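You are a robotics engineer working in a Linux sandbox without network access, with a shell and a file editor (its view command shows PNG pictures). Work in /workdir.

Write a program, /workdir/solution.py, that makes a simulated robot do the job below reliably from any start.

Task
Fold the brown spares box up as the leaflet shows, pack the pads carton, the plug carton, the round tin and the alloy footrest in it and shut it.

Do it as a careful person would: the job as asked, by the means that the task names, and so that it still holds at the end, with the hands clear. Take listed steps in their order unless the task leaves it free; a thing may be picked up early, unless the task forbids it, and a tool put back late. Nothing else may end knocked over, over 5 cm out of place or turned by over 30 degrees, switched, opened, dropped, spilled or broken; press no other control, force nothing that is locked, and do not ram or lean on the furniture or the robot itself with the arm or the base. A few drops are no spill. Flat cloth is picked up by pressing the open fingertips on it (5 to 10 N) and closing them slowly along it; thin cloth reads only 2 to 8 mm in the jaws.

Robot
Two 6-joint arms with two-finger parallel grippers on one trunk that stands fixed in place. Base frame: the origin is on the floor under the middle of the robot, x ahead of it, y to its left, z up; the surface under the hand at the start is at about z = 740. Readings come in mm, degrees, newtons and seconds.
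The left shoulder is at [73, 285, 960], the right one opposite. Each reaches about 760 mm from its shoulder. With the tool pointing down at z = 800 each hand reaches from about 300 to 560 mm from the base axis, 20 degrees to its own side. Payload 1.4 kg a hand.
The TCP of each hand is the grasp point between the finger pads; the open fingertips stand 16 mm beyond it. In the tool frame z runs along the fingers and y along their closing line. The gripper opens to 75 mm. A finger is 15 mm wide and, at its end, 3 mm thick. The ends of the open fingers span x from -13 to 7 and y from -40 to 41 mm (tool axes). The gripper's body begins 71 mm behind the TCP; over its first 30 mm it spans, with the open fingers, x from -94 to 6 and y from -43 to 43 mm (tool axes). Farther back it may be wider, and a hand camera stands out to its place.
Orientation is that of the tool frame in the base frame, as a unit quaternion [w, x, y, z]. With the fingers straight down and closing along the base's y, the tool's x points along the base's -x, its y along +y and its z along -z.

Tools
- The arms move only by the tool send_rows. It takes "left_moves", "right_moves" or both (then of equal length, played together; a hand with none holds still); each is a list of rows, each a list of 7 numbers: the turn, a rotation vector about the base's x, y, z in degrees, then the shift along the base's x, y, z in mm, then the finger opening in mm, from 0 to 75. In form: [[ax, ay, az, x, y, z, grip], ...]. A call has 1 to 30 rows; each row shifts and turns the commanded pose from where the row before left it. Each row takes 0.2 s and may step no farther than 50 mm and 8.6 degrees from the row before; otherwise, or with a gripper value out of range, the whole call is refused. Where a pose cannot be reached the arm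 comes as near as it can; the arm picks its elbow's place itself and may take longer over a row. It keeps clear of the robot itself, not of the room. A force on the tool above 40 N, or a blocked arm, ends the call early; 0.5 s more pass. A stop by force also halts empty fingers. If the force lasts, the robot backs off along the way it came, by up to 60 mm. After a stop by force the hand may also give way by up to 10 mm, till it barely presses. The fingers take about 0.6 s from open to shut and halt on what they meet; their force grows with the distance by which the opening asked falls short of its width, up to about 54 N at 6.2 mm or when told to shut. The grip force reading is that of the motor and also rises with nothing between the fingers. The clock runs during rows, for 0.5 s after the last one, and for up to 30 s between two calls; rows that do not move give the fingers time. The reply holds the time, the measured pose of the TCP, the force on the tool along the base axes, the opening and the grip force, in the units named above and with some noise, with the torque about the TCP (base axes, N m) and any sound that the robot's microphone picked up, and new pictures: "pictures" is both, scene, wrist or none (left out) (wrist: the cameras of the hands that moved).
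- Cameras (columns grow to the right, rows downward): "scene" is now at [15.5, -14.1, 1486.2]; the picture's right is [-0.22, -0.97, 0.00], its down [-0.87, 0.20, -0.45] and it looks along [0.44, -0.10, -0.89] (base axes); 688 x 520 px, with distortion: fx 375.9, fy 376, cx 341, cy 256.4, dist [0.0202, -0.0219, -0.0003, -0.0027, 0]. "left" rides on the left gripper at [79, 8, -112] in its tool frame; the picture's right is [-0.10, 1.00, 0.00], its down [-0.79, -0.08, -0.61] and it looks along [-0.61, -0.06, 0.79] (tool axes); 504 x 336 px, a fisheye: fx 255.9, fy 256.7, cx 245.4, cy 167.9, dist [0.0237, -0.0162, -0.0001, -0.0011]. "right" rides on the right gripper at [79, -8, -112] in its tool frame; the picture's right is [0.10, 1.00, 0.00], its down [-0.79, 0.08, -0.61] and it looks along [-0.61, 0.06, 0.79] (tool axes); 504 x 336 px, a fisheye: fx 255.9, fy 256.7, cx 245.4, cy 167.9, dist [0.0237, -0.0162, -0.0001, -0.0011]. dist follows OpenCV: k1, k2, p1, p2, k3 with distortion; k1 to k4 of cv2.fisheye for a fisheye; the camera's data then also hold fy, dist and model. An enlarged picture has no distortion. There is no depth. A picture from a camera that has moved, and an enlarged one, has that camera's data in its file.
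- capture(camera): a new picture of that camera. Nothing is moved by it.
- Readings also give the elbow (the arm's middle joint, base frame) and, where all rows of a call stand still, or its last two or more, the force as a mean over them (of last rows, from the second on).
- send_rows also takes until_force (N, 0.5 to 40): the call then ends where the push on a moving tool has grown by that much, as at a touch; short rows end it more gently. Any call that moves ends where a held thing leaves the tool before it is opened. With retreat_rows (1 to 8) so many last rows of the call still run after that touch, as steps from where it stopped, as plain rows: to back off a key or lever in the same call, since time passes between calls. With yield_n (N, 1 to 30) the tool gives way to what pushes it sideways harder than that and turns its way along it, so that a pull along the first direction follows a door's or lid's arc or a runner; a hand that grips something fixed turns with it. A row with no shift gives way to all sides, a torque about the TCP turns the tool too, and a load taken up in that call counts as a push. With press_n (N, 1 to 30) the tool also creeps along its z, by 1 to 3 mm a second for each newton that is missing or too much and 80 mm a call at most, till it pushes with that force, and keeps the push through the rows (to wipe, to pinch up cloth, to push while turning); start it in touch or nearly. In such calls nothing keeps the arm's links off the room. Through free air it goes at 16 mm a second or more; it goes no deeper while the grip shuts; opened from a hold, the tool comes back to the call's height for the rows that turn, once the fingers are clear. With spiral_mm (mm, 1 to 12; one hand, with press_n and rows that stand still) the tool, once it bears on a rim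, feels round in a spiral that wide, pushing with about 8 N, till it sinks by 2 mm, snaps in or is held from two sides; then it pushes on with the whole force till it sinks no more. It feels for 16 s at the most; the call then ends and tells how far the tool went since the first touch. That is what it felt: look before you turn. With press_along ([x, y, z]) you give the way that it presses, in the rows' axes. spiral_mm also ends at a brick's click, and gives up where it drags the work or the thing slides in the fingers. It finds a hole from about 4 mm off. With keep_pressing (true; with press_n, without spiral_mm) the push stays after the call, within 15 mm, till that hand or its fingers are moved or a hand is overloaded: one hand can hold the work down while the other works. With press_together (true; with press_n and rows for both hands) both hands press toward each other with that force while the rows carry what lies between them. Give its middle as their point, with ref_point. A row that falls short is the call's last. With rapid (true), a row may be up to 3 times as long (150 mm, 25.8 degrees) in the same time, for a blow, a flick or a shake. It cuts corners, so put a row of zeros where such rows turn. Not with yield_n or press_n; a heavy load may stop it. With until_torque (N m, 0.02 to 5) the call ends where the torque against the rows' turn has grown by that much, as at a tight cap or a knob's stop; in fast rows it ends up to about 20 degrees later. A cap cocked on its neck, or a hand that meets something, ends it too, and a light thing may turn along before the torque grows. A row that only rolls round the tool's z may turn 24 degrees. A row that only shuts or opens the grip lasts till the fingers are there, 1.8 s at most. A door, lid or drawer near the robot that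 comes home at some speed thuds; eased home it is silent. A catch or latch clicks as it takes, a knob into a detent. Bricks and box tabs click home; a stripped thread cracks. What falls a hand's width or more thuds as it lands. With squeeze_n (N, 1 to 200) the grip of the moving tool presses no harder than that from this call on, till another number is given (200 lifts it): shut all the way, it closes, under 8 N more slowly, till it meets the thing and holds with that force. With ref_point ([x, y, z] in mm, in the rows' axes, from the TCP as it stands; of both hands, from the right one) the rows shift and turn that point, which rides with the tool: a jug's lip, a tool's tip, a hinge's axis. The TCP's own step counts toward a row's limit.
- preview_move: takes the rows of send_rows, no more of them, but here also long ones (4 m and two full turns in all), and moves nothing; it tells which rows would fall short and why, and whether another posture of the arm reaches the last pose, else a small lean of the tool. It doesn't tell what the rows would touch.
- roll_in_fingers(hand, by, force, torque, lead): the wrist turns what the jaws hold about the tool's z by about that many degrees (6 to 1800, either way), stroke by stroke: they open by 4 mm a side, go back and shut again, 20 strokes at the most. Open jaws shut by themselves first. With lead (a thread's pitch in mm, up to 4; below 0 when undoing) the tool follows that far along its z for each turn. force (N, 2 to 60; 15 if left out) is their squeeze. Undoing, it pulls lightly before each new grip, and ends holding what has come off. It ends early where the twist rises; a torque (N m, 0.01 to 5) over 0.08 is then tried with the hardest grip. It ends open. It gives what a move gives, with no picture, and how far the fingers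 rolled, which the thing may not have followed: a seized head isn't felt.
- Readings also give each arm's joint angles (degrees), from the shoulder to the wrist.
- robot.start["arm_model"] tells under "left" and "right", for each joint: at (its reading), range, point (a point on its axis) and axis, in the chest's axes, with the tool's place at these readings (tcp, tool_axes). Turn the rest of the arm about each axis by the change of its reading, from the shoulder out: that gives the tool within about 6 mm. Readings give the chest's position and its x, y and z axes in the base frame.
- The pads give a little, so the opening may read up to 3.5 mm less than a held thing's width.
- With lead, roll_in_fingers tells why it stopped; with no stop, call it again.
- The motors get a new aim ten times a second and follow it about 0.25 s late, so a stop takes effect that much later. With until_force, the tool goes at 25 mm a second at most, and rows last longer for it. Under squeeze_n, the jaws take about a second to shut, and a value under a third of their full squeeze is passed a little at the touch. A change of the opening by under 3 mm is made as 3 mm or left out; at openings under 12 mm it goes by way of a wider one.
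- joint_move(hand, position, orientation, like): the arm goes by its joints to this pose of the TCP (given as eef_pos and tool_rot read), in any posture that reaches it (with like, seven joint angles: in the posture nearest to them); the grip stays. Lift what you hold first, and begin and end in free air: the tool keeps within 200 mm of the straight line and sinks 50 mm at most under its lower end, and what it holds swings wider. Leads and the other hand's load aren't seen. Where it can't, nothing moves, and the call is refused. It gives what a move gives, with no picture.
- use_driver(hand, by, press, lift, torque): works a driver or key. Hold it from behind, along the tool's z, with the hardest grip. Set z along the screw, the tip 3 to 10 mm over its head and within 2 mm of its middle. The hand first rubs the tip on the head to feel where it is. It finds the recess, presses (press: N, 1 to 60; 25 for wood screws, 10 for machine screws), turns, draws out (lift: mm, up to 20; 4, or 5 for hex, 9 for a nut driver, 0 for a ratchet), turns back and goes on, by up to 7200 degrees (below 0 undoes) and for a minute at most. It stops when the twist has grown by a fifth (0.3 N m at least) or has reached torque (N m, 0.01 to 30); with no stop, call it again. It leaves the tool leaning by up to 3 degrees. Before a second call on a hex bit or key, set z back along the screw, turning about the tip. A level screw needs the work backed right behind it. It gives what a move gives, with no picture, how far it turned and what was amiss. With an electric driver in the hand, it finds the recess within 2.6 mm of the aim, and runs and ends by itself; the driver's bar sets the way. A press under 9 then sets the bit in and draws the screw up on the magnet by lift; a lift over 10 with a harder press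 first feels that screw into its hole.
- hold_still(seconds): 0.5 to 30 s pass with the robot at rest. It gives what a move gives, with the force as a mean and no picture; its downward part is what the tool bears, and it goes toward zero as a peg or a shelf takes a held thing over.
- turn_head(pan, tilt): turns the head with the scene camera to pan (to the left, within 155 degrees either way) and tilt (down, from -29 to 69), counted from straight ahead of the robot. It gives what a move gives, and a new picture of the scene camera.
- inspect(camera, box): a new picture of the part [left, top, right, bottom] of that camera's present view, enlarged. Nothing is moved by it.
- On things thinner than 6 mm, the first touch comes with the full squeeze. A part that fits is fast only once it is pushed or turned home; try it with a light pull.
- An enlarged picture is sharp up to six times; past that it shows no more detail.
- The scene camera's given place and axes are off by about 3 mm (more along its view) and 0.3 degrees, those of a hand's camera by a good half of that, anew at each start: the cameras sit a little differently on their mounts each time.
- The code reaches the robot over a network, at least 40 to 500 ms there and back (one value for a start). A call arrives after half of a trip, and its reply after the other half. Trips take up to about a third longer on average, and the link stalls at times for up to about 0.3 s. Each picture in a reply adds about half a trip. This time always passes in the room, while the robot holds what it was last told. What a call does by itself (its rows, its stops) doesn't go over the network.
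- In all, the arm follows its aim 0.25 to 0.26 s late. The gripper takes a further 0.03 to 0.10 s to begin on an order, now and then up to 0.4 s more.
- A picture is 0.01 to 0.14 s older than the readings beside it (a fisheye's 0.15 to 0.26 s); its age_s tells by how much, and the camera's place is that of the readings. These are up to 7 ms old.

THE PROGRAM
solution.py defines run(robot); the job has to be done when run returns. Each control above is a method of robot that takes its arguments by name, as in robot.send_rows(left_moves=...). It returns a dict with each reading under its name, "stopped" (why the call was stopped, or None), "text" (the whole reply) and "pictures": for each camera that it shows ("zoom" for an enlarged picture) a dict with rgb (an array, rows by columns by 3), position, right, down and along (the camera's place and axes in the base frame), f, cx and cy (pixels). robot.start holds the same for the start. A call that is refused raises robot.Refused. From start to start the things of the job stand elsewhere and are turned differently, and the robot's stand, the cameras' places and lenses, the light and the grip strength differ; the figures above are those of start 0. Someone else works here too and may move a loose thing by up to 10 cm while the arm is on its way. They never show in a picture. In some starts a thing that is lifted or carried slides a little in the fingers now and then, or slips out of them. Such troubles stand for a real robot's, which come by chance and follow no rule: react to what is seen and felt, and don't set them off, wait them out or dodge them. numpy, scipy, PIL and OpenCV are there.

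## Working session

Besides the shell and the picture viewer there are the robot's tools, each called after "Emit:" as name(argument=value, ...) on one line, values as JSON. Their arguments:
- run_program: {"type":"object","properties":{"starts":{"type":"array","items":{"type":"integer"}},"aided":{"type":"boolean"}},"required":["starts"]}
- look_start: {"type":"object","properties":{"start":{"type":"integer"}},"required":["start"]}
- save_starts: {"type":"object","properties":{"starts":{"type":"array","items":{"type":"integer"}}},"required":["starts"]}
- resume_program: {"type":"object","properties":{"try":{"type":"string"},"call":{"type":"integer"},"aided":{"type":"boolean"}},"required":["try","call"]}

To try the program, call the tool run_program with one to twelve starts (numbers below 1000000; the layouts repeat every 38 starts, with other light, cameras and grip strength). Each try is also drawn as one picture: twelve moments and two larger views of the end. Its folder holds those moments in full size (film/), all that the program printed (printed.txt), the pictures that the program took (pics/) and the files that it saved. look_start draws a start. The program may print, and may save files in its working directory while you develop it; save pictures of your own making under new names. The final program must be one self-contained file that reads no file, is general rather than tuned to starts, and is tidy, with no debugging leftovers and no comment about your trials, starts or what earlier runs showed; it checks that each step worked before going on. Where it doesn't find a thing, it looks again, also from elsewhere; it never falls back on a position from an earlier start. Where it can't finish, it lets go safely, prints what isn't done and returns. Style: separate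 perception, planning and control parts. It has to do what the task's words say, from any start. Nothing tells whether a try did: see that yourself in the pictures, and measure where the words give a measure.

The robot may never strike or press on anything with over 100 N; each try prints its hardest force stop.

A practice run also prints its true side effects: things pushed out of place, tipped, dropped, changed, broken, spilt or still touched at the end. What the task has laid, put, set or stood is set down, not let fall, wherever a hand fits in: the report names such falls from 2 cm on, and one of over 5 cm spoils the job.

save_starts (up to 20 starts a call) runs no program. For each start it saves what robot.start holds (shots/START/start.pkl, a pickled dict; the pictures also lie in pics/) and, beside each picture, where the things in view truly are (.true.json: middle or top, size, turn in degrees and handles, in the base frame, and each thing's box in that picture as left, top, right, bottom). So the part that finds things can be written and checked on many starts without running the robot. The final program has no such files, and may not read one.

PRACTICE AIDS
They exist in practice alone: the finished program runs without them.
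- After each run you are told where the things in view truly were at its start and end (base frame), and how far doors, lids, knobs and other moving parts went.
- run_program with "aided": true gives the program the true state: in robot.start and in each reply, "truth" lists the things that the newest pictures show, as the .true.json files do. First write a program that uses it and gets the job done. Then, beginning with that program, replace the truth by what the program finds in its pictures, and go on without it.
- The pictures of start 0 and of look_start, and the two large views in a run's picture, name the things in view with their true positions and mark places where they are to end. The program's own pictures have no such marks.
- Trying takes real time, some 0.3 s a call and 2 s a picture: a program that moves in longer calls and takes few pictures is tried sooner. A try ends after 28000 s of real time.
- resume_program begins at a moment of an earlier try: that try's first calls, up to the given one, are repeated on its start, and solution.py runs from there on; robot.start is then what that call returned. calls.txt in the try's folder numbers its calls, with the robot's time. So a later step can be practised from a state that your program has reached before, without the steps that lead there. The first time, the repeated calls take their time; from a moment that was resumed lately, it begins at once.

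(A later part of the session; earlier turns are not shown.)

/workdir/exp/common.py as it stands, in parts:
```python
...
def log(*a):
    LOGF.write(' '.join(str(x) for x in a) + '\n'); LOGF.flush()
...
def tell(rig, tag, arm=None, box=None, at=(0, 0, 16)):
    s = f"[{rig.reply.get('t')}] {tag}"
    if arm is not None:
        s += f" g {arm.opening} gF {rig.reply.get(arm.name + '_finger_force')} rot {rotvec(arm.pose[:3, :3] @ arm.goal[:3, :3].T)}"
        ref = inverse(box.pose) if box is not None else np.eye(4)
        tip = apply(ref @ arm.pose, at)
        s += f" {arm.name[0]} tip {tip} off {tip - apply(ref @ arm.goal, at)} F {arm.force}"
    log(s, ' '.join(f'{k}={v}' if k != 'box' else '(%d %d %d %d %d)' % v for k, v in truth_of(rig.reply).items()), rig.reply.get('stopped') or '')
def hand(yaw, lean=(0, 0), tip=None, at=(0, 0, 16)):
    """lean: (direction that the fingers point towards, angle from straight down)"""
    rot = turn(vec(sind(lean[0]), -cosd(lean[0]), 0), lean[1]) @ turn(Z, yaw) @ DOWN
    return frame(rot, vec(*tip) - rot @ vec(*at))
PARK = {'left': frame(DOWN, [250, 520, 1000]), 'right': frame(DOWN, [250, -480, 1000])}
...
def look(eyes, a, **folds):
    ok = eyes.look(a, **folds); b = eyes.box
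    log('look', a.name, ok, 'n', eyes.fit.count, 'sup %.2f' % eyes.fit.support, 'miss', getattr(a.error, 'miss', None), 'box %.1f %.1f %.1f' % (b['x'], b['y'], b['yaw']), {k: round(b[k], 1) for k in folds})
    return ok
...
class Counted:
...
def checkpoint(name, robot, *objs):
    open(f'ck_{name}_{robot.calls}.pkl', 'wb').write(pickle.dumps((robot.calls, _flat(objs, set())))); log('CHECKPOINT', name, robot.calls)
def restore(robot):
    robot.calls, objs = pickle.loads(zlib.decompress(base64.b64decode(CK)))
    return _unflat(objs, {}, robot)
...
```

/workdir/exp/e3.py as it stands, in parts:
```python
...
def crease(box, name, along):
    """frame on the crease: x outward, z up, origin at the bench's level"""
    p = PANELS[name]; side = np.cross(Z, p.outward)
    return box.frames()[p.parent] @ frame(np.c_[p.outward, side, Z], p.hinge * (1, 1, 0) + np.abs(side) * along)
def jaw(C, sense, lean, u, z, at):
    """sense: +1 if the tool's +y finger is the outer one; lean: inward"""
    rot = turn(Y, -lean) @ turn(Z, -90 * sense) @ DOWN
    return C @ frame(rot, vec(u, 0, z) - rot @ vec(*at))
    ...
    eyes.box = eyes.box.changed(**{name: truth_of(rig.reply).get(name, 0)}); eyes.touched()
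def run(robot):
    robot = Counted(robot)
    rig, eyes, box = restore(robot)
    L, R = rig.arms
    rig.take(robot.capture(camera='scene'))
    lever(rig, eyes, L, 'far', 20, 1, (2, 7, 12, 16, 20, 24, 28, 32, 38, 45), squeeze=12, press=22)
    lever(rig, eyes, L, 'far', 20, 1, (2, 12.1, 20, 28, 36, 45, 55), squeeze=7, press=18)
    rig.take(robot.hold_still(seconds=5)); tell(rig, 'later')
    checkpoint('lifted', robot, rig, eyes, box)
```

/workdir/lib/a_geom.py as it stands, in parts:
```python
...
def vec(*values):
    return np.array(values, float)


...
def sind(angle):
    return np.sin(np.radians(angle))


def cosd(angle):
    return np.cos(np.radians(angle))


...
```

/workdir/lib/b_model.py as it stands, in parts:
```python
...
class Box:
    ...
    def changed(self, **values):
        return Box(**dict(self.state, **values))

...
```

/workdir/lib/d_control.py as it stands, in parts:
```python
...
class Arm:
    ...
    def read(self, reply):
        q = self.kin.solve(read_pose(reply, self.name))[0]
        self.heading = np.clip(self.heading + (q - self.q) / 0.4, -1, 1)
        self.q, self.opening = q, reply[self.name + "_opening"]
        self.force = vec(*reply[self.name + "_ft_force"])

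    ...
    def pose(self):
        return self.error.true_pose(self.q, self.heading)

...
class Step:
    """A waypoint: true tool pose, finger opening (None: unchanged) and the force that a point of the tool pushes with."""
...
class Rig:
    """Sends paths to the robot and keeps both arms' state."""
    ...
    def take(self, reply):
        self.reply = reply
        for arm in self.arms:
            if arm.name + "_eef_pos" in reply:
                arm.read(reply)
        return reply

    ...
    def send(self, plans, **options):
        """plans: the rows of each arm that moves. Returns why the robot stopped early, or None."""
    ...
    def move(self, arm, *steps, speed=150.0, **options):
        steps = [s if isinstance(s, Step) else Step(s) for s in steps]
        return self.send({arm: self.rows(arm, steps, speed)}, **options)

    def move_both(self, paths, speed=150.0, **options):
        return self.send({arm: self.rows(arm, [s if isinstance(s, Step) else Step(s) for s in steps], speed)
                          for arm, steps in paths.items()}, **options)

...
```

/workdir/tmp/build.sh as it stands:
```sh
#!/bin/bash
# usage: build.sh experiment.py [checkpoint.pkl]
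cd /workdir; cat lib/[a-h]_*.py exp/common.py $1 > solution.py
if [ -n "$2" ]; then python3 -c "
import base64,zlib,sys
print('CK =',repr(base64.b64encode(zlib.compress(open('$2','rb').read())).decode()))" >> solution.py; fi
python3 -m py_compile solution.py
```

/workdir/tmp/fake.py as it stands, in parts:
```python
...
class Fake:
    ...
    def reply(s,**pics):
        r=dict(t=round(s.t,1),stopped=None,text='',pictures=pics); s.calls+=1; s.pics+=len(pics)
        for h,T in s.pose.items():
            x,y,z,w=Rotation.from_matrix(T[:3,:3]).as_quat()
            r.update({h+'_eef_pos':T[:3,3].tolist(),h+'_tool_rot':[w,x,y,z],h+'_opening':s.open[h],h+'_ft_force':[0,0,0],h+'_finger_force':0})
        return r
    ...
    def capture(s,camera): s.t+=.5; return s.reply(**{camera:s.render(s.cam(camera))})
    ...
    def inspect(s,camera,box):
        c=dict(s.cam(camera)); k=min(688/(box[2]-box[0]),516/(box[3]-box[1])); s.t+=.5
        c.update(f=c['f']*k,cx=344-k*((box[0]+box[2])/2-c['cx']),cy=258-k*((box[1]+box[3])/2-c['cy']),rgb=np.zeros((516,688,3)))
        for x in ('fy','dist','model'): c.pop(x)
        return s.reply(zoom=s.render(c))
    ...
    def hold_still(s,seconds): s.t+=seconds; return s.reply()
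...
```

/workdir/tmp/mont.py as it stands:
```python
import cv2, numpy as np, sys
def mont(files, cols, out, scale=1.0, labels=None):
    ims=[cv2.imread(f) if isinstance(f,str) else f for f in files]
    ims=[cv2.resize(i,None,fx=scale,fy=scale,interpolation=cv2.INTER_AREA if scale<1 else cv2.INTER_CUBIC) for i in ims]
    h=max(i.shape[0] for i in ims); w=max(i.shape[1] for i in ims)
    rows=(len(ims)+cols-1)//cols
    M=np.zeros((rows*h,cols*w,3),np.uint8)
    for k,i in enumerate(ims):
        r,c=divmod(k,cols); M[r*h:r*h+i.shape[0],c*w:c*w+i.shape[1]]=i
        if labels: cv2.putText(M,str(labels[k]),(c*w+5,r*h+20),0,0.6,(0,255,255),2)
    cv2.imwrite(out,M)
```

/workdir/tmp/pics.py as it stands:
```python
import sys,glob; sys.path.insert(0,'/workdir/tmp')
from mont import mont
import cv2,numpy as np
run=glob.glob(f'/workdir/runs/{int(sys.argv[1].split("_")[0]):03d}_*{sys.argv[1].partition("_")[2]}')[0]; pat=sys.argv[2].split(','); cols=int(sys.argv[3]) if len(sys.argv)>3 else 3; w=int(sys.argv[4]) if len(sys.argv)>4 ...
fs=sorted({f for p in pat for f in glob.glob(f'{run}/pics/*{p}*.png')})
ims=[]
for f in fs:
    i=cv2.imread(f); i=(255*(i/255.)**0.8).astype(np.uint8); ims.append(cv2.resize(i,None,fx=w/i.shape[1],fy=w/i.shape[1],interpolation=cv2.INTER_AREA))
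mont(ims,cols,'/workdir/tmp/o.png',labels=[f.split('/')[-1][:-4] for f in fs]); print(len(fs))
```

```bash
cd /workdir && python3 - <<'EOF'
s=open('exp/e3.py').read()
s=s[:s.index("def run(robot)")]
s+='''def run(robot):
    robot = Counted(robot)
    rig, eyes, box = restore(robot)
    a, R = rig.arms
    rig.take(robot.capture(camera='scene'))
    eyes.box = eyes.box.changed(far=28.7)
    C = crease(eyes.box, 'far', 30); cb = type('B', (), dict(pose=C)); sense = 1
    tip = lambda g: vec(1.5, -sense * (g / 2 + 3), 16)
    I = lambda lean, g, u=-8, z=3, press=0, grip=None: Step(jaw(C, sense, lean, u, z, tip(g)), grip, push=-Z * press, at=tip(g))
    rig.move(a, I(5, 70, z=70, grip=70), I(5, 70, z=40)); look(eyes, a, far=5); C = crease(eyes.box, 'far', 30); cb.pose = C
    rig.move(a, I(0, 70, z=8), I(0, 70, press=10), speed=60); tell(rig, 'down', a, cb, tip(70))
    rig.move(a, I(0, 60, press=12, grip=0), I(0, 52, press=12), I(0, 50, press=12), I(0, 50, press=12), squeeze_n=10); tell(rig, 'shut', a, cb, tip(a.opening))
    g = a.opening
    rig.move(a, I(45, g, press=14), speed=100); tell(rig, 'lever', a, cb, tip(a.opening))
    rig.move(a, I(5, g, press=12), speed=100); tell(rig, 'back', a, cb, tip(a.opening))
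    rig.move(a, I(0, 60, press=8, grip=60), I(0, 60, press=8)); tell(rig, 'open', a, cb, tip(a.opening))
    def M(lean, press=5, grip=None, r=6): return Step(jaw(C, sense, lean, -r * sind(lean), 1.4 + r * cosd(lean), (1.5, 0, 16)), grip, push=-Z * press)
    for over in (0, 25, 50):
        g0 = a.opening
        rig.move(a, *[I(-3, g, u=-6, z=4, press=4, grip=g) for g in np.linspace(g0, 10, 6)], M(-3, 3, 0), M(-3, 3, 0), M(-3, 3, 0), squeeze_n=40); tell(rig, 'pinched', a, cb)
        rig.move(a, M(over), speed=100); tell(rig, f'over {over}', a, cb)
        robot.inspect(camera=a.name, box=[130, 40, 380, 220])
        rig.move(a, M(0), speed=100); tell(rig, f'back', a, cb)
        rig.move(a, *[I(0, g, u=-6, z=4, press=4, grip=g) for g in (20, 40, 55, 55)]); tell(rig, 'open', a, cb, tip(a.opening))
    rig.move(a, I(0, 55, z=70), I(28, 75, u=-52, z=60, grip=75), I(28, 75, u=-52, z=8)); tell(rig, 'straddle', a, cb, tip(75))
    rig.move(a, I(28, 75, u=-62, z=5), I(28, 75, u=-70, z=3, press=4), I(28, 75, u=-70, z=3, press=20), speed=60); tell(rig, 'pressed', a, cb, tip(75))
    for lean, g in ((28, 62), (28, 50), (25, 40), (18, 32), (10, 30)):
        rig.move(a, I(lean, g, u=-70, press=20, grip=g), I(lean, g, u=-70, press=20)); tell(rig, f'push {lean} {g}', a, cb, tip(a.opening))
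    robot.inspect(camera=a.name, box=[130, 40, 380, 220])
    rig.move(a, I(25, 40, u=-70, press=10, grip=40), I(28, 60, u=-70, press=10, grip=60), I(28, 75, u=-70, press=5, grip=75), I(28, 75, u=-55, z=20), I(20, 75, u=-50, z=80)); tell(rig, 'up')
    rig.take(robot.hold_still(seconds=10)); tell(rig, 'later')
    checkpoint('over', robot, rig, eyes, box)
'''
open('exp/e4.py','w').write(s)
EOF
tmp/build.sh exp/e4.py runs/012_start31/ck_lifted_61.pkl
```

```text
(no output)
```

Emit:
resume_program(try="012_start31", call=61, aided=true)

```text
start 31: the program ran to its end; ended at 176 s after 33 calls; force stops 0; side effects: none; picture: runs/013_start31/film.png
truly, at the start (base frame, mm): brown spares box middle [432.0, 77.0, 741.0], turned -3.0 degrees; pads carton middle [396.0, -259.0, 750.0], turned 18.0 degrees; brown spares box inside top [432.0, 79.0, 743.0], turned -3.0 degrees; plug carton middle [460.0, -370.0, 750.0], turned -86.0 degrees; round tin middle [233.0, -145.0, 750.0], turned 157.0 degrees; alloy footrest middle [436.0, -174.0, 750.0], turned -15.0 degrees; brown spares box left side middle [314.0, 84.0, 741.0], turned to 0.0 degrees (shut 90.0, open 0.0); brown spares box left front ear middle [308.0, -29.0, 741.0], turned to -0.0 degrees (shut 90.0, open 0.0); brown spares box left back ear middle [320.0, 196.0, 741.0], turned to 0.0 degrees (shut 90.0, open 0.0); brown spares box front wall middle [426.0, -36.0, 741.0], turned to -0.0 degrees (shut 90.0, open 0.0); brown spares box wall top middle [424.0, -66.0, 741.0], turned to -0.0 degrees (shut 90.0, open 0.0); brown spares box inner wall middle [423.0, -95.0, 741.0], turned to -0.0 degrees (shut 90.0, open 0.0); brown spares box back wall middle [438.0, 191.0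, 741.0], turned to -0.0 degrees (shut 90.0, open 0.0); brown spares box left lid wing middle [336.0, 308.0, 741.0], turned to 0.0 degrees (shut 90.0, open 0.0); brown spares box right side middle [550.0, 71.0, 741.0], turned to 0.0 degrees (shut 90.0, open 0.0); brown spares box right front ear middle [544.0, -41.0, 741.0], turned to -0.0 degrees (shut 90.0, open 0.0)
truly, at the end (base frame, mm): brown spares box middle [365.0, 88.0, 741.0], turned -7.0 degrees; pads carton middle [396.0, -259.0, 750.0], turned 18.0 degrees; brown spares box inside top [366.0, 90.0, 743.0], turned -7.0 degrees; plug carton middle [460.0, -370.0, 750.0], turned -86.0 degrees; round tin middle [233.0, -145.0, 750.0], turned 157.0 degrees; alloy footrest middle [436.0, -174.0, 750.0], turned -15.0 degrees; brown spares box right side middle [467.0, 76.0, 766.0], turned to 66.2 degrees (shut 90.0, open 0.0); brown spares box right back ear middle [481.0, 188.0, 766.0], turned to -0.1 degrees (shut 90.0, open 0.0); brown spares box back wall middle [379.0, 201.0, 741.0], turned to 0.0 degrees (shut 90.0, open 0.0); brown spares box right front ear middle [454.0, -36.0, 765.0], turned to -1.3 degrees (shut 90.0, open 0.0); brown spares box front wall middle [352.0, -24.0, 742.0], turned to 0.2 degrees (shut 90.0, open 0.0); brown spares box wall top middle [348.0, -54.0, 742.0], turned to -0.2 degrees (shut 90.0, open 0.0); brown spares box right lid wing middle [499.0, 299.0, 742.0], turned to 0.1 degrees (shut 90.0, open 0.0); brown spares box left side middle [248.0, 103.0, 742.0], turned to 0.6 degrees (shut 90.0, open 0.0); brown spares box lid middle [392.0, 308.0, 741.0], turned to -0.0 degrees (shut 90.0, open 0.0); brown spares box left back ear middle [262.0, 214.0, 742.0], turned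 to 0.4 degrees (shut 90.0, open 0.0)
truly, parts that move: brown spares box left side turns from 90 (shut) to 0 (open) degrees: 0 at the start, 0 to 0.7 on the way, 0.6 at the end; brown spares box left front ear turns from 90 (shut) to 0 (open) degrees: -0 at the start, -0 to -0 on the way, -0 at the end; brown spares box left back ear turns from 90 (shut) to 0 (open) degrees: 0 at the start, 0 to 0.4 on the way, 0.4 at the end; brown spares box front wall turns from 90 (shut) to 0 (open) degrees: -0 at the start, -0 to 0.5 on the way, 0.2 at the end; brown spares box wall top turns from 90 (shut) to 0 (open) degrees: -0 at the start, -0.2 to -0 on the way, -0.2 at the end; brown spares box inner wall turns from 90 (shut) to 0 (open) degrees: -0 at the start, -0.2 to -0 on the way, -0.1 at the end; brown spares box back wall turns from 90 (shut) to 0 (open) degrees: -0 at the start, -0 to 0.2 on the way, 0 at the end; brown spares box left lid wing turns from 90 (shut) to 0 (open) degrees: 0 at the start, 0 to 0 on the way, 0 at the end
```

```bash
cd /workdir; cut -c1-210 runs/013_start31/log.txt | sed 's/off \[[^]]*\]//'; python3 tmp/pics.py 13 zoom,_left 3
```

```text
look left True n 83 sup 0.99 miss [ 7.9  0.2  0.5 -0.3 -0.6  0.5] box 374.7 93.9 -5.2 {'far': np.float64(29.6)}
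[116.0] down g 68.9 gF 0.1 rot [ 0.1  0.4 -0.3] l tip [-11.1  -0.3   2.5]  F [-1.8  0.8 11.7] (373 85 741 -5 0) far=28.7 
[118.1] shut g 45.5 gF 4.2 rot [-0.6 -0.4 -0.2] l tip [-3.2 -2.5  2.2]  F [ 7.4 -3.3  8.6] (371 85 742 -6 0) far=30.9 
[120.4] lever g 42.1 gF 9.1 rot [-0.8 -0.8 -0.6] l tip [-4.9 -1.4  1.6]  F [-0.6  0.9 14.3] (371 85 741 -6 0) far=78.4 
[122.5] back g 41.9 gF 5.9 rot [ 0.3 -3.  -0.6] l tip [ 6.7 -1.5  4.1]  F [-2.9  1.3 11.7] (378 86 741 -7 0) far=40.1 
[123.8] open g 59.8 gF 0.0 rot [ 0.1 -2.1 -0.6] l tip [ 0.5 -2.3  3. ]  F [-8.2  2.9  7.5] (377 86 741 -7 0) far=37.7 
[126.7] pinched g 2.2 gF 59.6 rot [ 0.1  0.6 -0.2] l tip [-1.1 -0.3  6.6]  F [ 8.8 -3.3  1.3] (370 89 741 -6 0) far=85.5 
[127.8] over 0 g 2.3 gF 36.4 rot [ 0.   0.7 -0.2] l tip [-1.   0.2  6.6]  F [ 7.1 -2.9  4. ] (370 89 741 -6 0) far=88.6 
[129.3] back g 2.3 gF 36.9 rot [ 0.   0.6 -0.2] l tip [-0.8  0.1  6.6]  F [ 6.7 -2.4  3.1] (370 89 741 -6 0) far=88.6 
[131.0] open g 55.4 gF 0.3 rot [0.9 1.9 0.2] l tip [-18.    2.2   3.1]  F [-10.6   4.6   4.7] (362 90 741 -6 0) far=47.4 
[133.7] pinched g 2.2 gF 60.0 rot [-0.1  0.8 -0. ] l tip [-1.7 -0.5  3.2]  F [ 7.8 -2.5 -0.8] (370 89 741 -5 0) far=85.4 
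[135.6] over 25 g 2.5 gF 38.6 rot [ 0.5  3.7 -0.7] l tip [-15.    2.7   3.8]  F [ 5.7 -2.4  6. ] (357 94 741 -6 0) far=107.9 
[137.7] back g 2.3 gF 36.5 rot [ 0.3 -1.5 -0.1] l tip [ 4.9 -1.   4.1]  F [-7.   2.8  4.4] (375 87 742 -6 0) far=90.8 
[139.4] open g 55.4 gF 0.8 rot [0.6 2.2 0. ] l tip [-16.8  -0.2   3.3]  F [-11.4   3.2   4.6] (365 90 741 -7 0) far=56.8 
[142.1] pinched g 2.3 gF 59.2 rot [-0.2  0.5 -0.1] l tip [-1.6 -2.5  3.1]  F [ 7.6 -4.   0.4] (370 90 741 -6 0) far=86.3 
[145.1] over 50 g 6.8 gF 40.7 rot [ 0.5  2.4 -0.8] l tip [-12.3   0.9   6.4]  F [-5.8  3.3 24.6] (359 95 741 -6 0) far=128.0 
[148.1] back g 2.3 gF 33.0 rot [ 0.2 -2.3 -0.2] l tip [ 7.9 -1.8  5.2]  F [-4.2  1.9  4.1] (379 88 742 -6 0) far=91.9 far_front=-1.4 
[149.8] open g 55.3 gF 0.8 rot [ 0.1  1.4 -0. ] l tip [-14.   -1.5   3.3]  F [-10.9   4.3   4.3] (371 91 741 -7 0) far=69.3 far_front=-1.4 
[152.7] straddle g 75.1 gF 0.1 rot [ 1.3  1.8 -0.4] l tip [-61.6   5.3   3.8]  F [1.5 0.3 1.9] (371 91 741 -7 0) far=69.3 far_front=-1.4 
[154.8] pressed g 74.3 gF 0.0 rot [ 0.3 -1.7 -0.5] l tip [-65.1   1.8   1.2]  F [ 3.  -0.1 15.4] (368 91 741 -7 0) far=66.6 far_front=-1.4 
[156.1] push 28 62 g 61.7 gF 0.1 rot [-0.1 -2.1 -0.4] l tip [-63.6   1.7   1.3]  F [ 2.4 -0.3 12.9] (369 90 741 -7 0) far=66.6 far_front=-1.4 
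[157.3] push 28 50 g 49.5 gF 0.0 rot [-0.4 -2.1 -0.3] l tip [-63.    1.5   1.4]  F [ 2.2 -0.4 13.8] (370 90 741 -7 0) far=66.6 far_front=-1.4 
[158.6] push 25 40 g 39.1 gF 0.0 rot [ 1.  -2.3  0. ] l tip [-61.2   3.4   1.8]  F [-3.9  1.1 17.8] (371 90 741 -7 0) far=66.6 far_front=-1.4 
[160.0] push 18 32 g 31.5 gF 0.2 rot [ 1.  -2.5 -0.1] l tip [-60.3   2.1   1.9]  F [-4.   0.5 18.9] (371 89 741 -7 0) far=66.6 far_front=-1.4 
[161.5] push 10 30 g 31.7 gF 0.2 rot [ 1.3 -2.3 -0.1] l tip [-60.1   1.7   2. ]  F [-3.2  1.5 18.6] (371 89 741 -7 0) far=66.6 far_front=-1.4 
[164.8] up (365 88 741 -7 0) far=66.2 far_front=-1.3 
[175.7] later (365 88 741 -7 0) far=66.2 far_front=-1.3 
CHECKPOINT over 94
5
```

View /workdir/tmp/o.png

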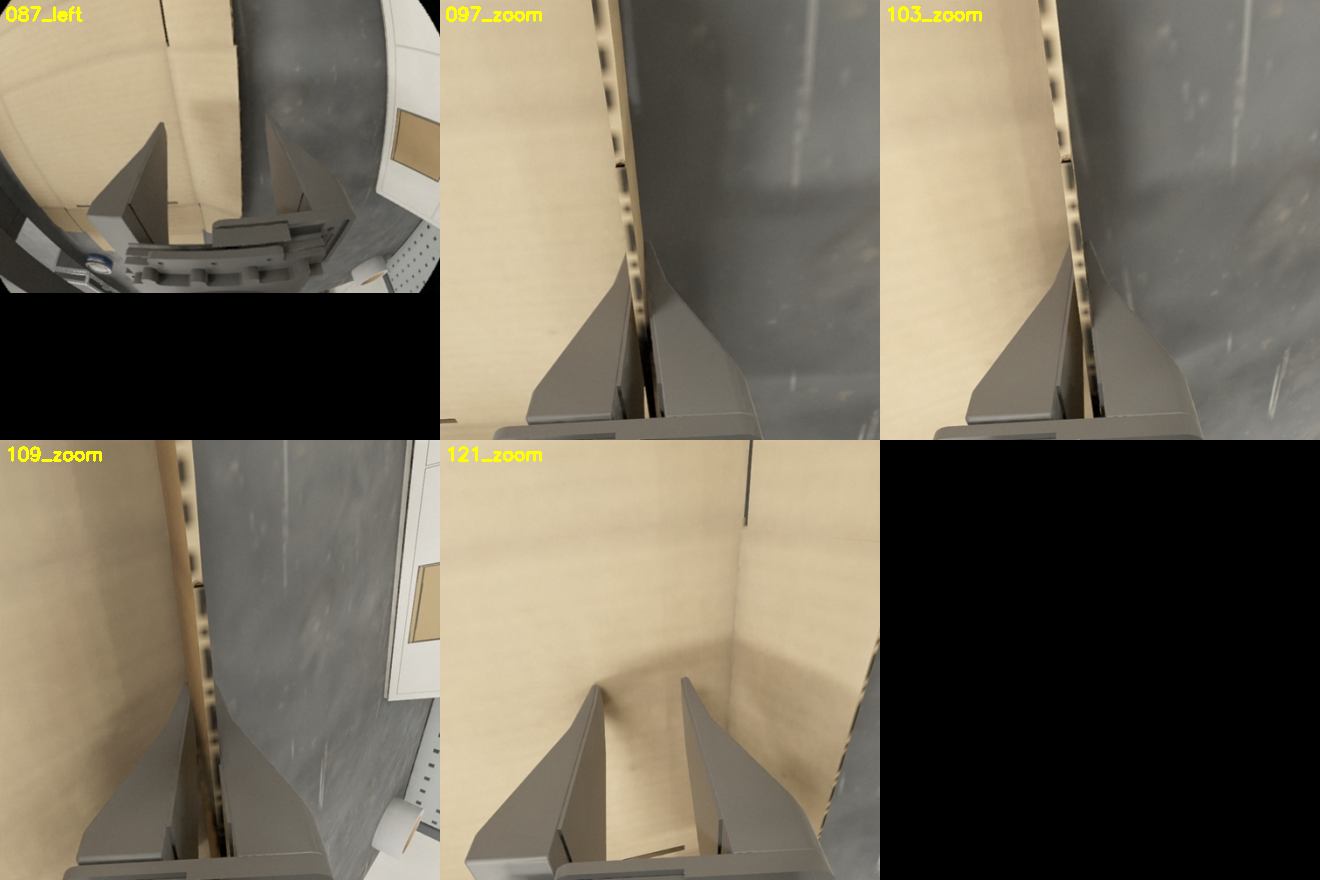

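```bash
cd /workdir && python3 - <<'EOF'
s=open('exp/e4.py').read()
s=s[:s.index("    for over in (0, 25, 50):")]
s+='''    for over, wait in ((45, 0), (45, 15), (62, 0), (68, 0)):
        g0 = a.opening
        rig.move(a, *[I(-3, g, u=-6, z=4, press=2, grip=g) for g in np.linspace(g0, 20, 4)], M(-3, 0, 8, 10), M(-3, 0, 8, 10), M(-3, 0, 8, 20), M(-3, 0, 0, 20), M(-3, 0, 0, 20), M(-3, 0, 0, 20), squeeze_n=200); tell(rig, 'pinched', a, cb)
        rig.move(a, M(20, 8, r=20), M(over - 15, 8, r=20), M(over, 8, r=20), speed=100); tell(rig, f'over {over}', a, cb)
        if wait: rig.take(robot.hold_still(seconds=wait)); tell(rig, 'waited', a, cb)
        if over > 65: robot.inspect(camera=a.name, box=[60, 0, 440, 280])
        rig.move(a, M(20, 4, r=20), M(-3, 0, r=20), speed=100); tell(rig, f'back', a, cb)
        rig.move(a, *[I(-3, g, u=-6, z=12, grip=g) for g in (20, 40, 40)]); tell(rig, 'open', a, cb, tip(a.opening))
    checkpoint('over', robot, rig, eyes, box)
'''
open('exp/e4.py','w').write(s)
EOF
tmp/build.sh exp/e4.py runs/012_start31/ck_lifted_61.pkl
```

```text
(no output)
```

Emit:
resume_program(try="012_start31", call=61, aided=true)

```text
start 31: the program ran to its end; ended at 182 s after 26 calls; force stops 0; side effects: none; picture: runs/014_start31/film.png
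truly, at the start (base frame, mm): brown spares box middle [432.0, 77.0, 741.0], turned -3.0 degrees; pads carton middle [396.0, -259.0, 750.0], turned 18.0 degrees; brown spares box inside top [432.0, 79.0, 743.0], turned -3.0 degrees; plug carton middle [460.0, -370.0, 750.0], turned -86.0 degrees; round tin middle [233.0, -145.0, 750.0], turned 157.0 degrees; alloy footrest middle [436.0, -174.0, 750.0], turned -15.0 degrees; brown spares box left side middle [314.0, 84.0, 741.0], turned to 0.0 degrees (shut 90.0, open 0.0); brown spares box left front ear middle [308.0, -29.0, 741.0], turned to -0.0 degrees (shut 90.0, open 0.0); brown spares box left back ear middle [320.0, 196.0, 741.0], turned to 0.0 degrees (shut 90.0, open 0.0); brown spares box front wall middle [426.0, -36.0, 741.0], turned to -0.0 degrees (shut 90.0, open 0.0); brown spares box wall top middle [424.0, -66.0, 741.0], turned to -0.0 degrees (shut 90.0, open 0.0); brown spares box inner wall middle [423.0, -95.0, 741.0], turned to -0.0 degrees (shut 90.0, open 0.0); brown spares box back wall middle [438.0, 191.0, 741.0], turned to -0.0 degrees (shut 90.0, open 0.0); brown spares box left lid wing middle [336.0, 308.0, 741.0], turned to 0.0 degrees (shut 90.0, open 0.0); brown spares box right side middle [550.0, 71.0, 741.0], turned to 0.0 degrees (shut 90.0, open 0.0); brown spares box right front ear middle [544.0, -41.0, 741.0], turned to -0.0 degrees (shut 90.0, open 0.0)
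truly, at the end (base frame, mm): brown spares box middle [372.0, 80.0, 742.0], turned -5.0 degrees; pads carton middle [396.0, -259.0, 750.0], turned 18.0 degrees; brown spares box inside top [372.0, 81.0, 743.0], turned -5.0 degrees; plug carton middle [460.0, -370.0, 750.0], turned -86.0 degrees; round tin middle [233.0, -145.0, 750.0], turned 157.0 degrees; alloy footrest middle [436.0, -174.0, 750.0], turned -15.0 degrees; brown spares box right side middle [468.0, 71.0, 768.0], turned to 79.7 degrees (shut 90.0, open 0.0); brown spares box right back ear middle [480.0, 183.0, 767.0], turned to -3.8 degrees (shut 90.0, open 0.0); brown spares box back wall middle [382.0, 192.0, 742.0], turned to -0.1 degrees (shut 90.0, open 0.0); brown spares box right front ear middle [459.0, -41.0, 767.0], turned to -3.8 degrees (shut 90.0, open 0.0); brown spares box front wall middle [361.0, -33.0, 742.0], turned to 0.0 degrees (shut 90.0, open 0.0); brown spares box right lid wing middle [500.0, 293.0, 742.0], turned to 0.0 degrees (shut 90.0, open 0.0); brown spares box wall top middle [358.0, -63.0, 742.0], turned to -0.1 degrees (shut 90.0, open 0.0); brown spares box lid middle [392.0, 300.0, 741.0], turned to 0.1 degrees (shut 90.0, open 0.0); brown spares box left side middle [254.0, 91.0, 742.0], turned to 0.8 degrees (shut 90.0, open 0.0); brown spares box inner wall middle [356.0, -92.0, 742.0], turned to -0.0 degrees (shut 90.0, open 0.0)
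truly, parts that move: brown spares box left side turns from 90 (shut) to 0 (open) degrees: 0 at the start, 0 to 1.2 on the way, 0.8 at the end; brown spares box left front ear turns from 90 (shut) to 0 (open) degrees: -0 at the start, -0 to -0 on the way, -0 at the end; brown spares box left back ear turns from 90 (shut) to 0 (open) degrees: 0 at the start, 0 to 1.2 on the way, 1.2 at the end; brown spares box front wall turns from 90 (shut) to 0 (open) degrees: -0 at the start, -0 to 0.8 on the way, 0 at the end; brown spares box wall top turns from 90 (shut) to 0 (open) degrees: -0 at the start, -0.1 to -0 on the way, -0.1 at the end; brown spares box inner wall turns from 90 (shut) to 0 (open) degrees: -0 at the start, -0 to -0 on the way, -0 at the end; brown spares box back wall turns from 90 (shut) to 0 (open) degrees: -0 at the start, -0.1 to 1.4 on the way, -0.1 at the end; brown spares box left lid wing turns from 90 (shut) to 0 (open) degrees: 0 at the start, 0 to 0 on the way, 0 at the end
```

```bash
cd /workdir; cut -c1-210 runs/014_start31/log.txt | sed 's/off \[[^]]*\]//'
```

```text
look left True n 84 sup 1.00 miss [ 7.8  0.2  0.5 -0.3 -0.6  0.6] box 374.7 93.9 -5.2 {'far': np.float64(29.6)}
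[115.9] down g 68.9 gF 0.1 rot [ 0.1  0.4 -0.3] l tip [-11.1  -0.4   2.5]  F [-0.7  0.3 11.7] (373 85 741 -5 0) far=28.7 
[117.8] shut g 48.8 gF 0.9 rot [-0.6 -0.4 -0.2] l tip [-5.2 -2.5  2. ]  F [ 7.5 -3.6 11.3] (372 85 741 -6 0) far=29.5 
[120.5] lever g 41.0 gF 8.5 rot [-0.9 -1.1 -0.4] l tip [-3.7 -1.7  3.7]  F [-0.1  0.1 13.5] (371 85 741 -6 0) far=78.1 
[122.6] back g 37.4 gF 12.0 rot [ 0.1 -3.6 -0.8] l tip [13.  -2.1  7. ]  F [-2.6  1.2 12.2] (381 85 741 -7 0) far=42.8 
[123.9] open g 60.3 gF 0.0 rot [-0.6 -2.4 -0.8] l tip [ 3.1 -3.   3. ]  F [-7.8  2.6  7.5] (380 85 741 -7 0) far=38.6 
[127.1] pinched g 2.2 gF 41.7 rot [ 0.4  1.5 -0.4] l tip [-4.5  0.4 16.6]  F [-0.2  1.4 -4. ] (366 91 746 -6 2) far=82.7 
[129.8] over 45 g 2.2 gF 41.6 rot [1.2 1.7 0.4] l tip [-23.2   5.4   6.6]  F [-3.4  1.4 11.8] (354 94 741 -6 0) far=133.1 near=1.2 
[132.3] back g 2.2 gF 41.9 rot [-0.4 -2.4  0.2] l tip [11.  -3.4 23.4]  F [-8.5  2.8  0.7] (381 82 751 -5 4) far=86.0 back=1.4 near=1.1 
[133.8] open g 40.0 gF 0.1 rot [-0.1 -0.1  0.2] l tip [-6.4  0.4 13.6]  F [-12.    5.1   0.6] (370 85 742 -6 0) far=69.7 near=1.1 
[136.9] pinched g 2.0 gF 59.5 rot [ 0.3  0.8 -0.1] l tip [-2.4  0.7 14.9]  F [-0.7  0.6 -3.6] (369 86 748 -6 3) far=82.9 near=1.1 near_back=1.1 
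[139.7] over 45 g 3.1 gF 60.4 rot [ 1.2  6.1 -0.5] l tip [-31.9   6.1   4.3]  F [ 0.5  0.9 25.2] (340 95 741 -6 0) far=124.1 near=1.0 near_back=1.0 
[155.5] waited g 2.3 gF 60.0 rot [ 1.1  4.5 -0.6] l tip [-30.9   4.8   5.2]  F [-4.   3.2 21.4] (341 94 741 -7 0) far=126.6 near=1.0 near_back=1.0 
[158.0] back g 2.0 gF 60.5 rot [-0.5 -2.1  0.3] l tip [10.9 -3.3 22.7]  F [-8.3  3.   1.2] (381 79 753 -5 4) far=84.9 back=1.0 near_back=1.2 
[159.5] open g 39.8 gF 0.2 rot [-0.2 -0.1 -0.1] l tip [-5.4  0.  13.6]  F [-10.    4.7   1.6] (371 82 742 -6 0) far=72.0 
[162.5] pinched g 2.0 gF 59.6 rot [ 0.3  0.8 -0.1] l tip [-1.6  0.3 15.7]  F [ 0.3  0.4 -4.3] (369 83 748 -6 3) far=82.8 near_back=1.1 
[165.9] over 62 g 5.2 gF 60.2 rot [ 0.9  2.3 -0.8] l tip [-26.3   2.    6.1]  F [-4.8  3.2 24.5] (345 89 741 -7 0) far=141.9 far_back=-14.4 far_front=-14.4 near_back=1.1 
[168.8] back g 2.0 gF 59.9 rot [-0.9 -2.4  0.2] l tip [11.6 -3.2 22.8]  F [-8.2  3.   0.7] (381 77 753 -5 4) far=85.1 far_back=-1.9 far_front=-2.0 near_back=1.2 
[170.2] open g 39.8 gF 0.1 rot [-0.2 -0.1  0. ] l tip [-7.1 -0.1 12.9]  F [-10.3   4.8   2. ] (373 80 742 -5 0) far=77.4 far_back=-1.9 far_front=-2.0 
[173.1] pinched g 2.0 gF 59.7 rot [-0.1  0.2 -0.1] l tip [ 0.8 -1.6 17. ]  F [ 3.8 -1.7 -3.3] (372 80 749 -6 3) far=83.3 far_back=-1.9 far_front=-2.0 near_back=1.1 
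[176.5] over 68 g 12.2 gF 60.3 rot [ 1.4  1.5 -0.7] l tip [-26.4   2.5  10.3]  F [-5.6  1.9 28.9] (344 88 742 -7 0) far=140.4 far_back=-14.6 far_front=-14.6 near_back=1.1 
[180.3] back g 2.0 gF 60.0 rot [-0.2 -0.6  0.1] l tip [ 2.5 -0.3 22.3]  F [-10.3   5.    1.7] (373 80 753 -5 4) far=83.7 far_back=-3.8 back=1.0 far_front=-3.8 near_back=1.2 
[181.8] open g 40.3 gF 0.1 rot [-0.1  0.  -0.2] l tip [-6.3 -0.5 15.1]  F [-10.5   4.5   2.1] (372 80 742 -5 0) far=79.7 far_back=-3.8 far_front=-3.8 
CHECKPOINT over 87
```

```bash
cd /workdir && cat > exp/e5.py <<'EOF'
def run(robot):
    robot = Counted(robot)
    rig = Rig(robot); a = rig.left
    np.set_printoptions(precision=2)
    P = lambda lean, d=0, yaw=-90, x=0, y=0, z=0: hand(yaw, (d, lean), (400 + x, 150 + y, 850 + z))
    rig.move_both({rig.right: [PARK['right']], a: [P(0)]}, speed=220)
    def go(tag, pose, speed):
        rows = rig.rows(a, [Step(pose)], speed); q1 = a.goal_q
        n = len(rows); v = (q1 - a.q) / (0.2 * n); t0 = rig.reply['t']
        rig.send({a: rows}); e1 = a.q - q1; t1 = rig.reply['t']; p1 = a.pose[:3, 3] - a.goal[:3, 3]
        rig.take(robot.hold_still(seconds=1.0)); e2 = a.q - q1
        log(tag, 'n', n, 'T %.1f' % (t1 - t0), 'v', np.round(v), 'e1', e1, 'e2', e2, 'p1', np.round(p1), 'p2', np.round(a.pose[:3, 3] - a.goal[:3, 3]))
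    for speed in (100, 40):
        go('x+', P(45), speed); go('x-', P(0), speed)
        go('y+', P(45, -90), speed); go('y-', P(0), speed)
        go('r+', P(0, 0, -30), speed); go('r-', P(0), speed)
    for speed in (200, 50):
        go('tx', P(0, x=-90), speed); go('tx', P(0), speed)
        go('ty', P(0, y=120), speed); go('ty', P(0), speed)
        go('tz', P(0, z=80), speed); go('tz', P(0), speed)
EOF
tmp/build.sh exp/e5.py
```

```text
(no output)
```

Emit:
run_program(starts=[31], aided=true)

```text
start 31: the program ran to its end; ended at 113 s after 49 calls; force stops 0; side effects: none; picture: runs/015_start31/film.png
truly, at the start (base frame, mm): brown spares box middle [432.0, 77.0, 741.0], turned -3.0 degrees; pads carton middle [396.0, -259.0, 750.0], turned 18.0 degrees; brown spares box inside top [432.0, 79.0, 743.0], turned -3.0 degrees; plug carton middle [460.0, -370.0, 750.0], turned -86.0 degrees; round tin middle [233.0, -145.0, 750.0], turned 157.0 degrees; alloy footrest middle [436.0, -174.0, 750.0], turned -15.0 degrees; brown spares box left side middle [314.0, 84.0, 741.0], turned to 0.0 degrees (shut 90.0, open 0.0); brown spares box left front ear middle [308.0, -29.0, 741.0], turned to -0.0 degrees (shut 90.0, open 0.0); brown spares box left back ear middle [320.0, 196.0, 741.0], turned to 0.0 degrees (shut 90.0, open 0.0); brown spares box front wall middle [426.0, -36.0, 741.0], turned to -0.0 degrees (shut 90.0, open 0.0); brown spares box wall top middle [424.0, -66.0, 741.0], turned to -0.0 degrees (shut 90.0, open 0.0); brown spares box inner wall middle [423.0, -95.0, 741.0], turned to -0.0 degrees (shut 90.0, open 0.0); brown spares box back wall middle [438.0, 191.0, 741.0], turned to -0.0 degrees (shut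 90.0, open 0.0); brown spares box left lid wing middle [336.0, 308.0, 741.0], turned to 0.0 degrees (shut 90.0, open 0.0); brown spares box right side middle [550.0, 71.0, 741.0], turned to 0.0 degrees (shut 90.0, open 0.0); brown spares box right front ear middle [544.0, -41.0, 741.0], turned to -0.0 degrees (shut 90.0, open 0.0)
truly, at the end (base frame, mm): brown spares box middle [432.0, 77.0, 741.0], turned -3.0 degrees; pads carton middle [396.0, -259.0, 750.0], turned 18.0 degrees; brown spares box inside top [432.0, 79.0, 743.0], turned -3.0 degrees; plug carton middle [460.0, -370.0, 750.0], turned -86.0 degrees; round tin middle [233.0, -145.0, 750.0], turned 157.0 degrees; alloy footrest middle [436.0, -174.0, 750.0], turned -15.0 degrees; brown spares box back wall middle [438.0, 191.0, 741.0], turned to -0.0 degrees (shut 90.0, open 0.0); brown spares box left back ear middle [320.0, 196.0, 741.0], turned to 0.0 degrees (shut 90.0, open 0.0); brown spares box left side middle [314.0, 84.0, 741.0], turned to 0.0 degrees (shut 90.0, open 0.0); brown spares box right back ear middle [556.0, 184.0, 741.0], turned to 0.0 degrees (shut 90.0, open 0.0); brown spares box lid middle [444.0, 298.0, 741.0], turned to 0.0 degrees (shut 90.0, open 0.0); brown spares box right side middle [550.0, 71.0, 741.0], turned to 0.0 degrees (shut 90.0, open 0.0); brown spares box left lid wing middle [336.0, 308.0, 741.0], turned to 0.0 degrees (shut 90.0, open 0.0); brown spares box front wall middle [426.0, -36.0, 741.0], turned to -0.0 degrees (shut 90.0, open 0.0); brown spares box left front ear middle [308.0, -29.0, 741.0], turned to -0.0 degrees (shut 90.0, open 0.0); brown spares box wall top middle [424.0, -66.0, 741.0], turned to -0.0 degrees (shut 90.0, open 0.0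)
truly, parts that move: brown spares box left side turns from 90 (shut) to 0 (open) degrees: 0 at the start, 0 to 0 on the way, 0 at the end; brown spares box left front ear turns from 90 (shut) to 0 (open) degrees: -0 at the start, -0 to -0 on the way, -0 at the end; brown spares box left back ear turns from 90 (shut) to 0 (open) degrees: 0 at the start, 0 to 0 on the way, 0 at the end; brown spares box front wall turns from 90 (shut) to 0 (open) degrees: -0 at the start, -0 to -0 on the way, -0 at the end; brown spares box wall top turns from 90 (shut) to 0 (open) degrees: -0 at the start, -0 to -0 on the way, -0 at the end; brown spares box inner wall turns from 90 (shut) to 0 (open) degrees: -0 at the start, -0 to -0 on the way, -0 at the end; brown spares box back wall turns from 90 (shut) to 0 (open) degrees: -0 at the start, -0 to -0 on the way, -0 at the end; brown spares box left lid wing turns from 90 (shut) to 0 (open) degrees: 0 at the start, 0 to 0 on the way, 0 at the end
```

```bash
cd /workdir; cat runs/015_start31/log.txt | sed 's/  */ /g'
```

```text
x+ n 8 T 2.5 v [ 8. -12. 29. -40. 18. 1.] e1 [-0.2 -0.15 0.22 2.69 -1.46 0.1 ] e2 [-0.05 -0.23 0.17 0.55 -0.28 0.14] p1 [-7. 5. -7.] p2 [-2. 2. -1.]
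x- n 7 T 2.3 v [ -9. 14. -34. 45. -20. -3.] e1 [-0.17 -0.14 0.35 -1.99 0.43 0.49] e2 [-0.12 -0.2 0.4 -0.02 -0.22 0.21] p1 [ 6. -2. -1.] p2 [-2. 1. -0.]
y+ n 7 T 2.3 v [-15. -7. 14. -14. -31. -13.] e1 [-0.1 0.21 0.1 0.25 1.81 0.47] e2 [-0.13 0.29 0.12 -0.12 0.25 -0.1 ] p1 [-1. 5. -5.] p2 [-1. 1. -3.]
y- n 7 T 2.3 v [ 15. 7. -14. 14. 31. 12.] e1 [ 0.25 0.31 -0.39 -0.47 -1.02 -0.55] e2 [ 0.28 0.29 -0.32 0.45 0.2 0.12] p1 [ 2. -5. -1.] p2 [-1. -0. -0.]
r+ n 9 T 2.7 v [-3. 3. -4. 1. -0. 30.] e1 [-0.08 -0.21 0.2 0.05 0.31 -1.51] e2 [-0.12 0.18 -0.57 0.65 0.27 -0.13] p1 [-0. 2. 1.] p2 [0. 0. 2.]
r- n 9 T 2.8 v [ 3. -3. 5. -2. -0. -30.] e1 [-0.19 0.04 0.28 -0.04 0.28 0.47] e2 [ 0.03 0.09 0.21 -0.02 0.28 0.36] p1 [-1. 3. -1.] p2 [-1. 2. -1.]
x+ n 15 T 3.9 v [ 4. -7. 16. -21. 9. 1.] e1 [-0.1 0.07 -0.29 1.87 -0.59 0.15] e2 [-0.05 -0.03 -0.15 0.44 -0.06 0. ] p1 [-3. 2. -3.] p2 [ 0. 1. -0.]
x- n 15 T 3.9 v [ -4. 7. -16. 21. -9. -1.] e1 [ 0.06 0.02 -0.33 -0.21 0.18 0.15] e2 [ 0.08 -0.07 -0.16 0.39 -0.11 0.24] p1 [ 2. -2. 1.] p2 [-1. -1. 1.]
y+ n 15 T 3.9 v [ -7. -3. 7. -7. -15. -6.] e1 [-0.15 0.17 -0.22 0.55 0.74 0.11] e2 [-0.15 0.21 -0.31 0.74 0.09 -0.34] p1 [-1. 2. -2.] p2 [-1. 1. -1.]
y- n 15 T 4.0 v [ 7. 3. -7. 6. 15. 6.] e1 [-0.02 -0.19 -0.01 -0.14 -0.49 -0.34] e2 [ 0.05 -0.17 -0.04 0.3 0.11 0.05] p1 [ 1. -1. 1.] p2 [-0. 1. 1.]
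r+ n 19 T 4.7 v [-1. 1. -2. 1. -0. 14.] e1 [ 0. -0.33 0.11 0.14 0.32 -0.85] e2 [-0.13 -0.32 0.08 0.13 0.21 -0.25] p1 [-0. 1. 2.] p2 [-0. 1. 2.]
r- n 19 T 4.7 v [ 1. -1. 2. -1. -0. -14.] e1 [-0.11 0.64 -0.8 0.58 0.2 0.87] e2 [-0.09 0.59 -0.73 0.56 0.2 0.32] p1 [ 1. 1. -1.] p2 [ 1. 1. -1.]
tx n 3 T 1.5 v [ 14. -26. 37. -12. -1. 13.] e1 [-0.09 -0.08 -0.49 1.3 0.19 -0.74] e2 [-0.08 -0.08 -0.59 0.69 0.21 -0.24] p1 [-0. 3. 3.] p2 [2. 1. 3.]
tx n 3 T 1.5 v [-13. 25. -35. 10. -0. -13.] e1 [-0.16 -0.26 -0.44 -0.26 0.06 0.49] e2 [-0.17 -0.17 -0.48 0.63 0.08 0.16] p1 [ 3. -2. 3.] p2 [0. 0. 3.]
ty n 3 T 1.4 v [-29. -14. 23. -8. 0. -29.] e1 [-0.58 0.39 -0.67 0.84 0.35 1.04] e2 [-0.77 0.4 -0.69 0.5 0.27 -0.36] p1 [-1. 3. 1.] p2 [2. 4. 0.]
ty n 3 T 1.4 v [ 30. 14. -21. 6. -1. 29.] e1 [ 0.08 0.18 -0.25 -0.46 -0.19 -1.54] e2 [ 0.11 0.18 -0.26 0.27 -0.22 -0.53] p1 [ 4. -1. -0.] p2 [ 1. -0. 0.]
tz n 3 T 1.4 v [ -0. -6. -22. 28. 0. 1.] e1 [ 0.15 -0.31 -1.15 -1.29 -0.33 -0.31] e2 [ 0.18 -0.41 -1.08 0.52 -0.31 -0.3 ] p1 [ 9. -6. 6.] p2 [ 2. -2. 7.]
tz n 3 T 1.4 v [ -0. 6. 24. -29. 1. 1.] e1 [ 0.36 0.4 0.02 2.02 -0.21 0.02] e2 [ 0.33 0.37 0.1 0.33 -0.3 0.17] p1 [-9. 3. -1.] p2 [-3. -0. -2.]
tx n 9 T 2.7 v [ 4. -9. 12. -4. 0. 4.] e1 [-0.02 -0.02 -0.26 0.38 -0.36 -0.34] e2 [-0. 0.02 -0.3 0.27 -0.37 -0.16] p1 [0. 0. 1.] p2 [ 1. -0. 1.]
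tx n 9 T 2.7 v [ -4. 8. -12. 4. 0. -4.] e1 [ 0.04 -0.06 -0.12 0.11 -0.17 0.37] e2 [-0. 0.16 -0.4 0.42 -0.22 0.32] p1 [-1. -2. 1.] p2 [-1. -1. 1.]
ty n 12 T 3.3 v [-7. -4. 6. -2. 0. -7.] e1 [ 0.17 0.18 -0.17 0.41 0.13 0.58] e2 [ 0.18 0.11 -0.07 0.23 0.16 0.34] p1 [-2. -2. -0.] p2 [-1. -2. -0.]
ty n 12 T 3.4 v [ 7. 4. -5. 2. -0. 7.] e1 [ 0.32 -0.07 -0.34 0.56 -0.11 -0.08] e2 [ 0.35 -0.01 -0.44 0.71 -0.08 -0.05] p1 [-1. -1. 2.] p2 [-1. -1. 2.]
tz n 8 T 2.5 v [-0. -2. -8. 10. 0. -0.] e1 [ 0.2 0.54 -0.69 -0.04 -0.1 0.04] e2 [ 0.17 0.47 -0.7 0.54 -0.19 0.01] p1 [ 2. -2. -1.] p2 [ 0. -1. -0.]
tz n 8 T 2.5 v [ -0. 2. 9. -11. 0. 0.] e1 [ 0.34 0.1 -0.41 0.86 -0.25 0.18] e2 [ 0.34 0.18 -0.46 0.46 -0.22 0.18] p1 [-2. -1. 1.] p2 [-0. -2. 1.]
```

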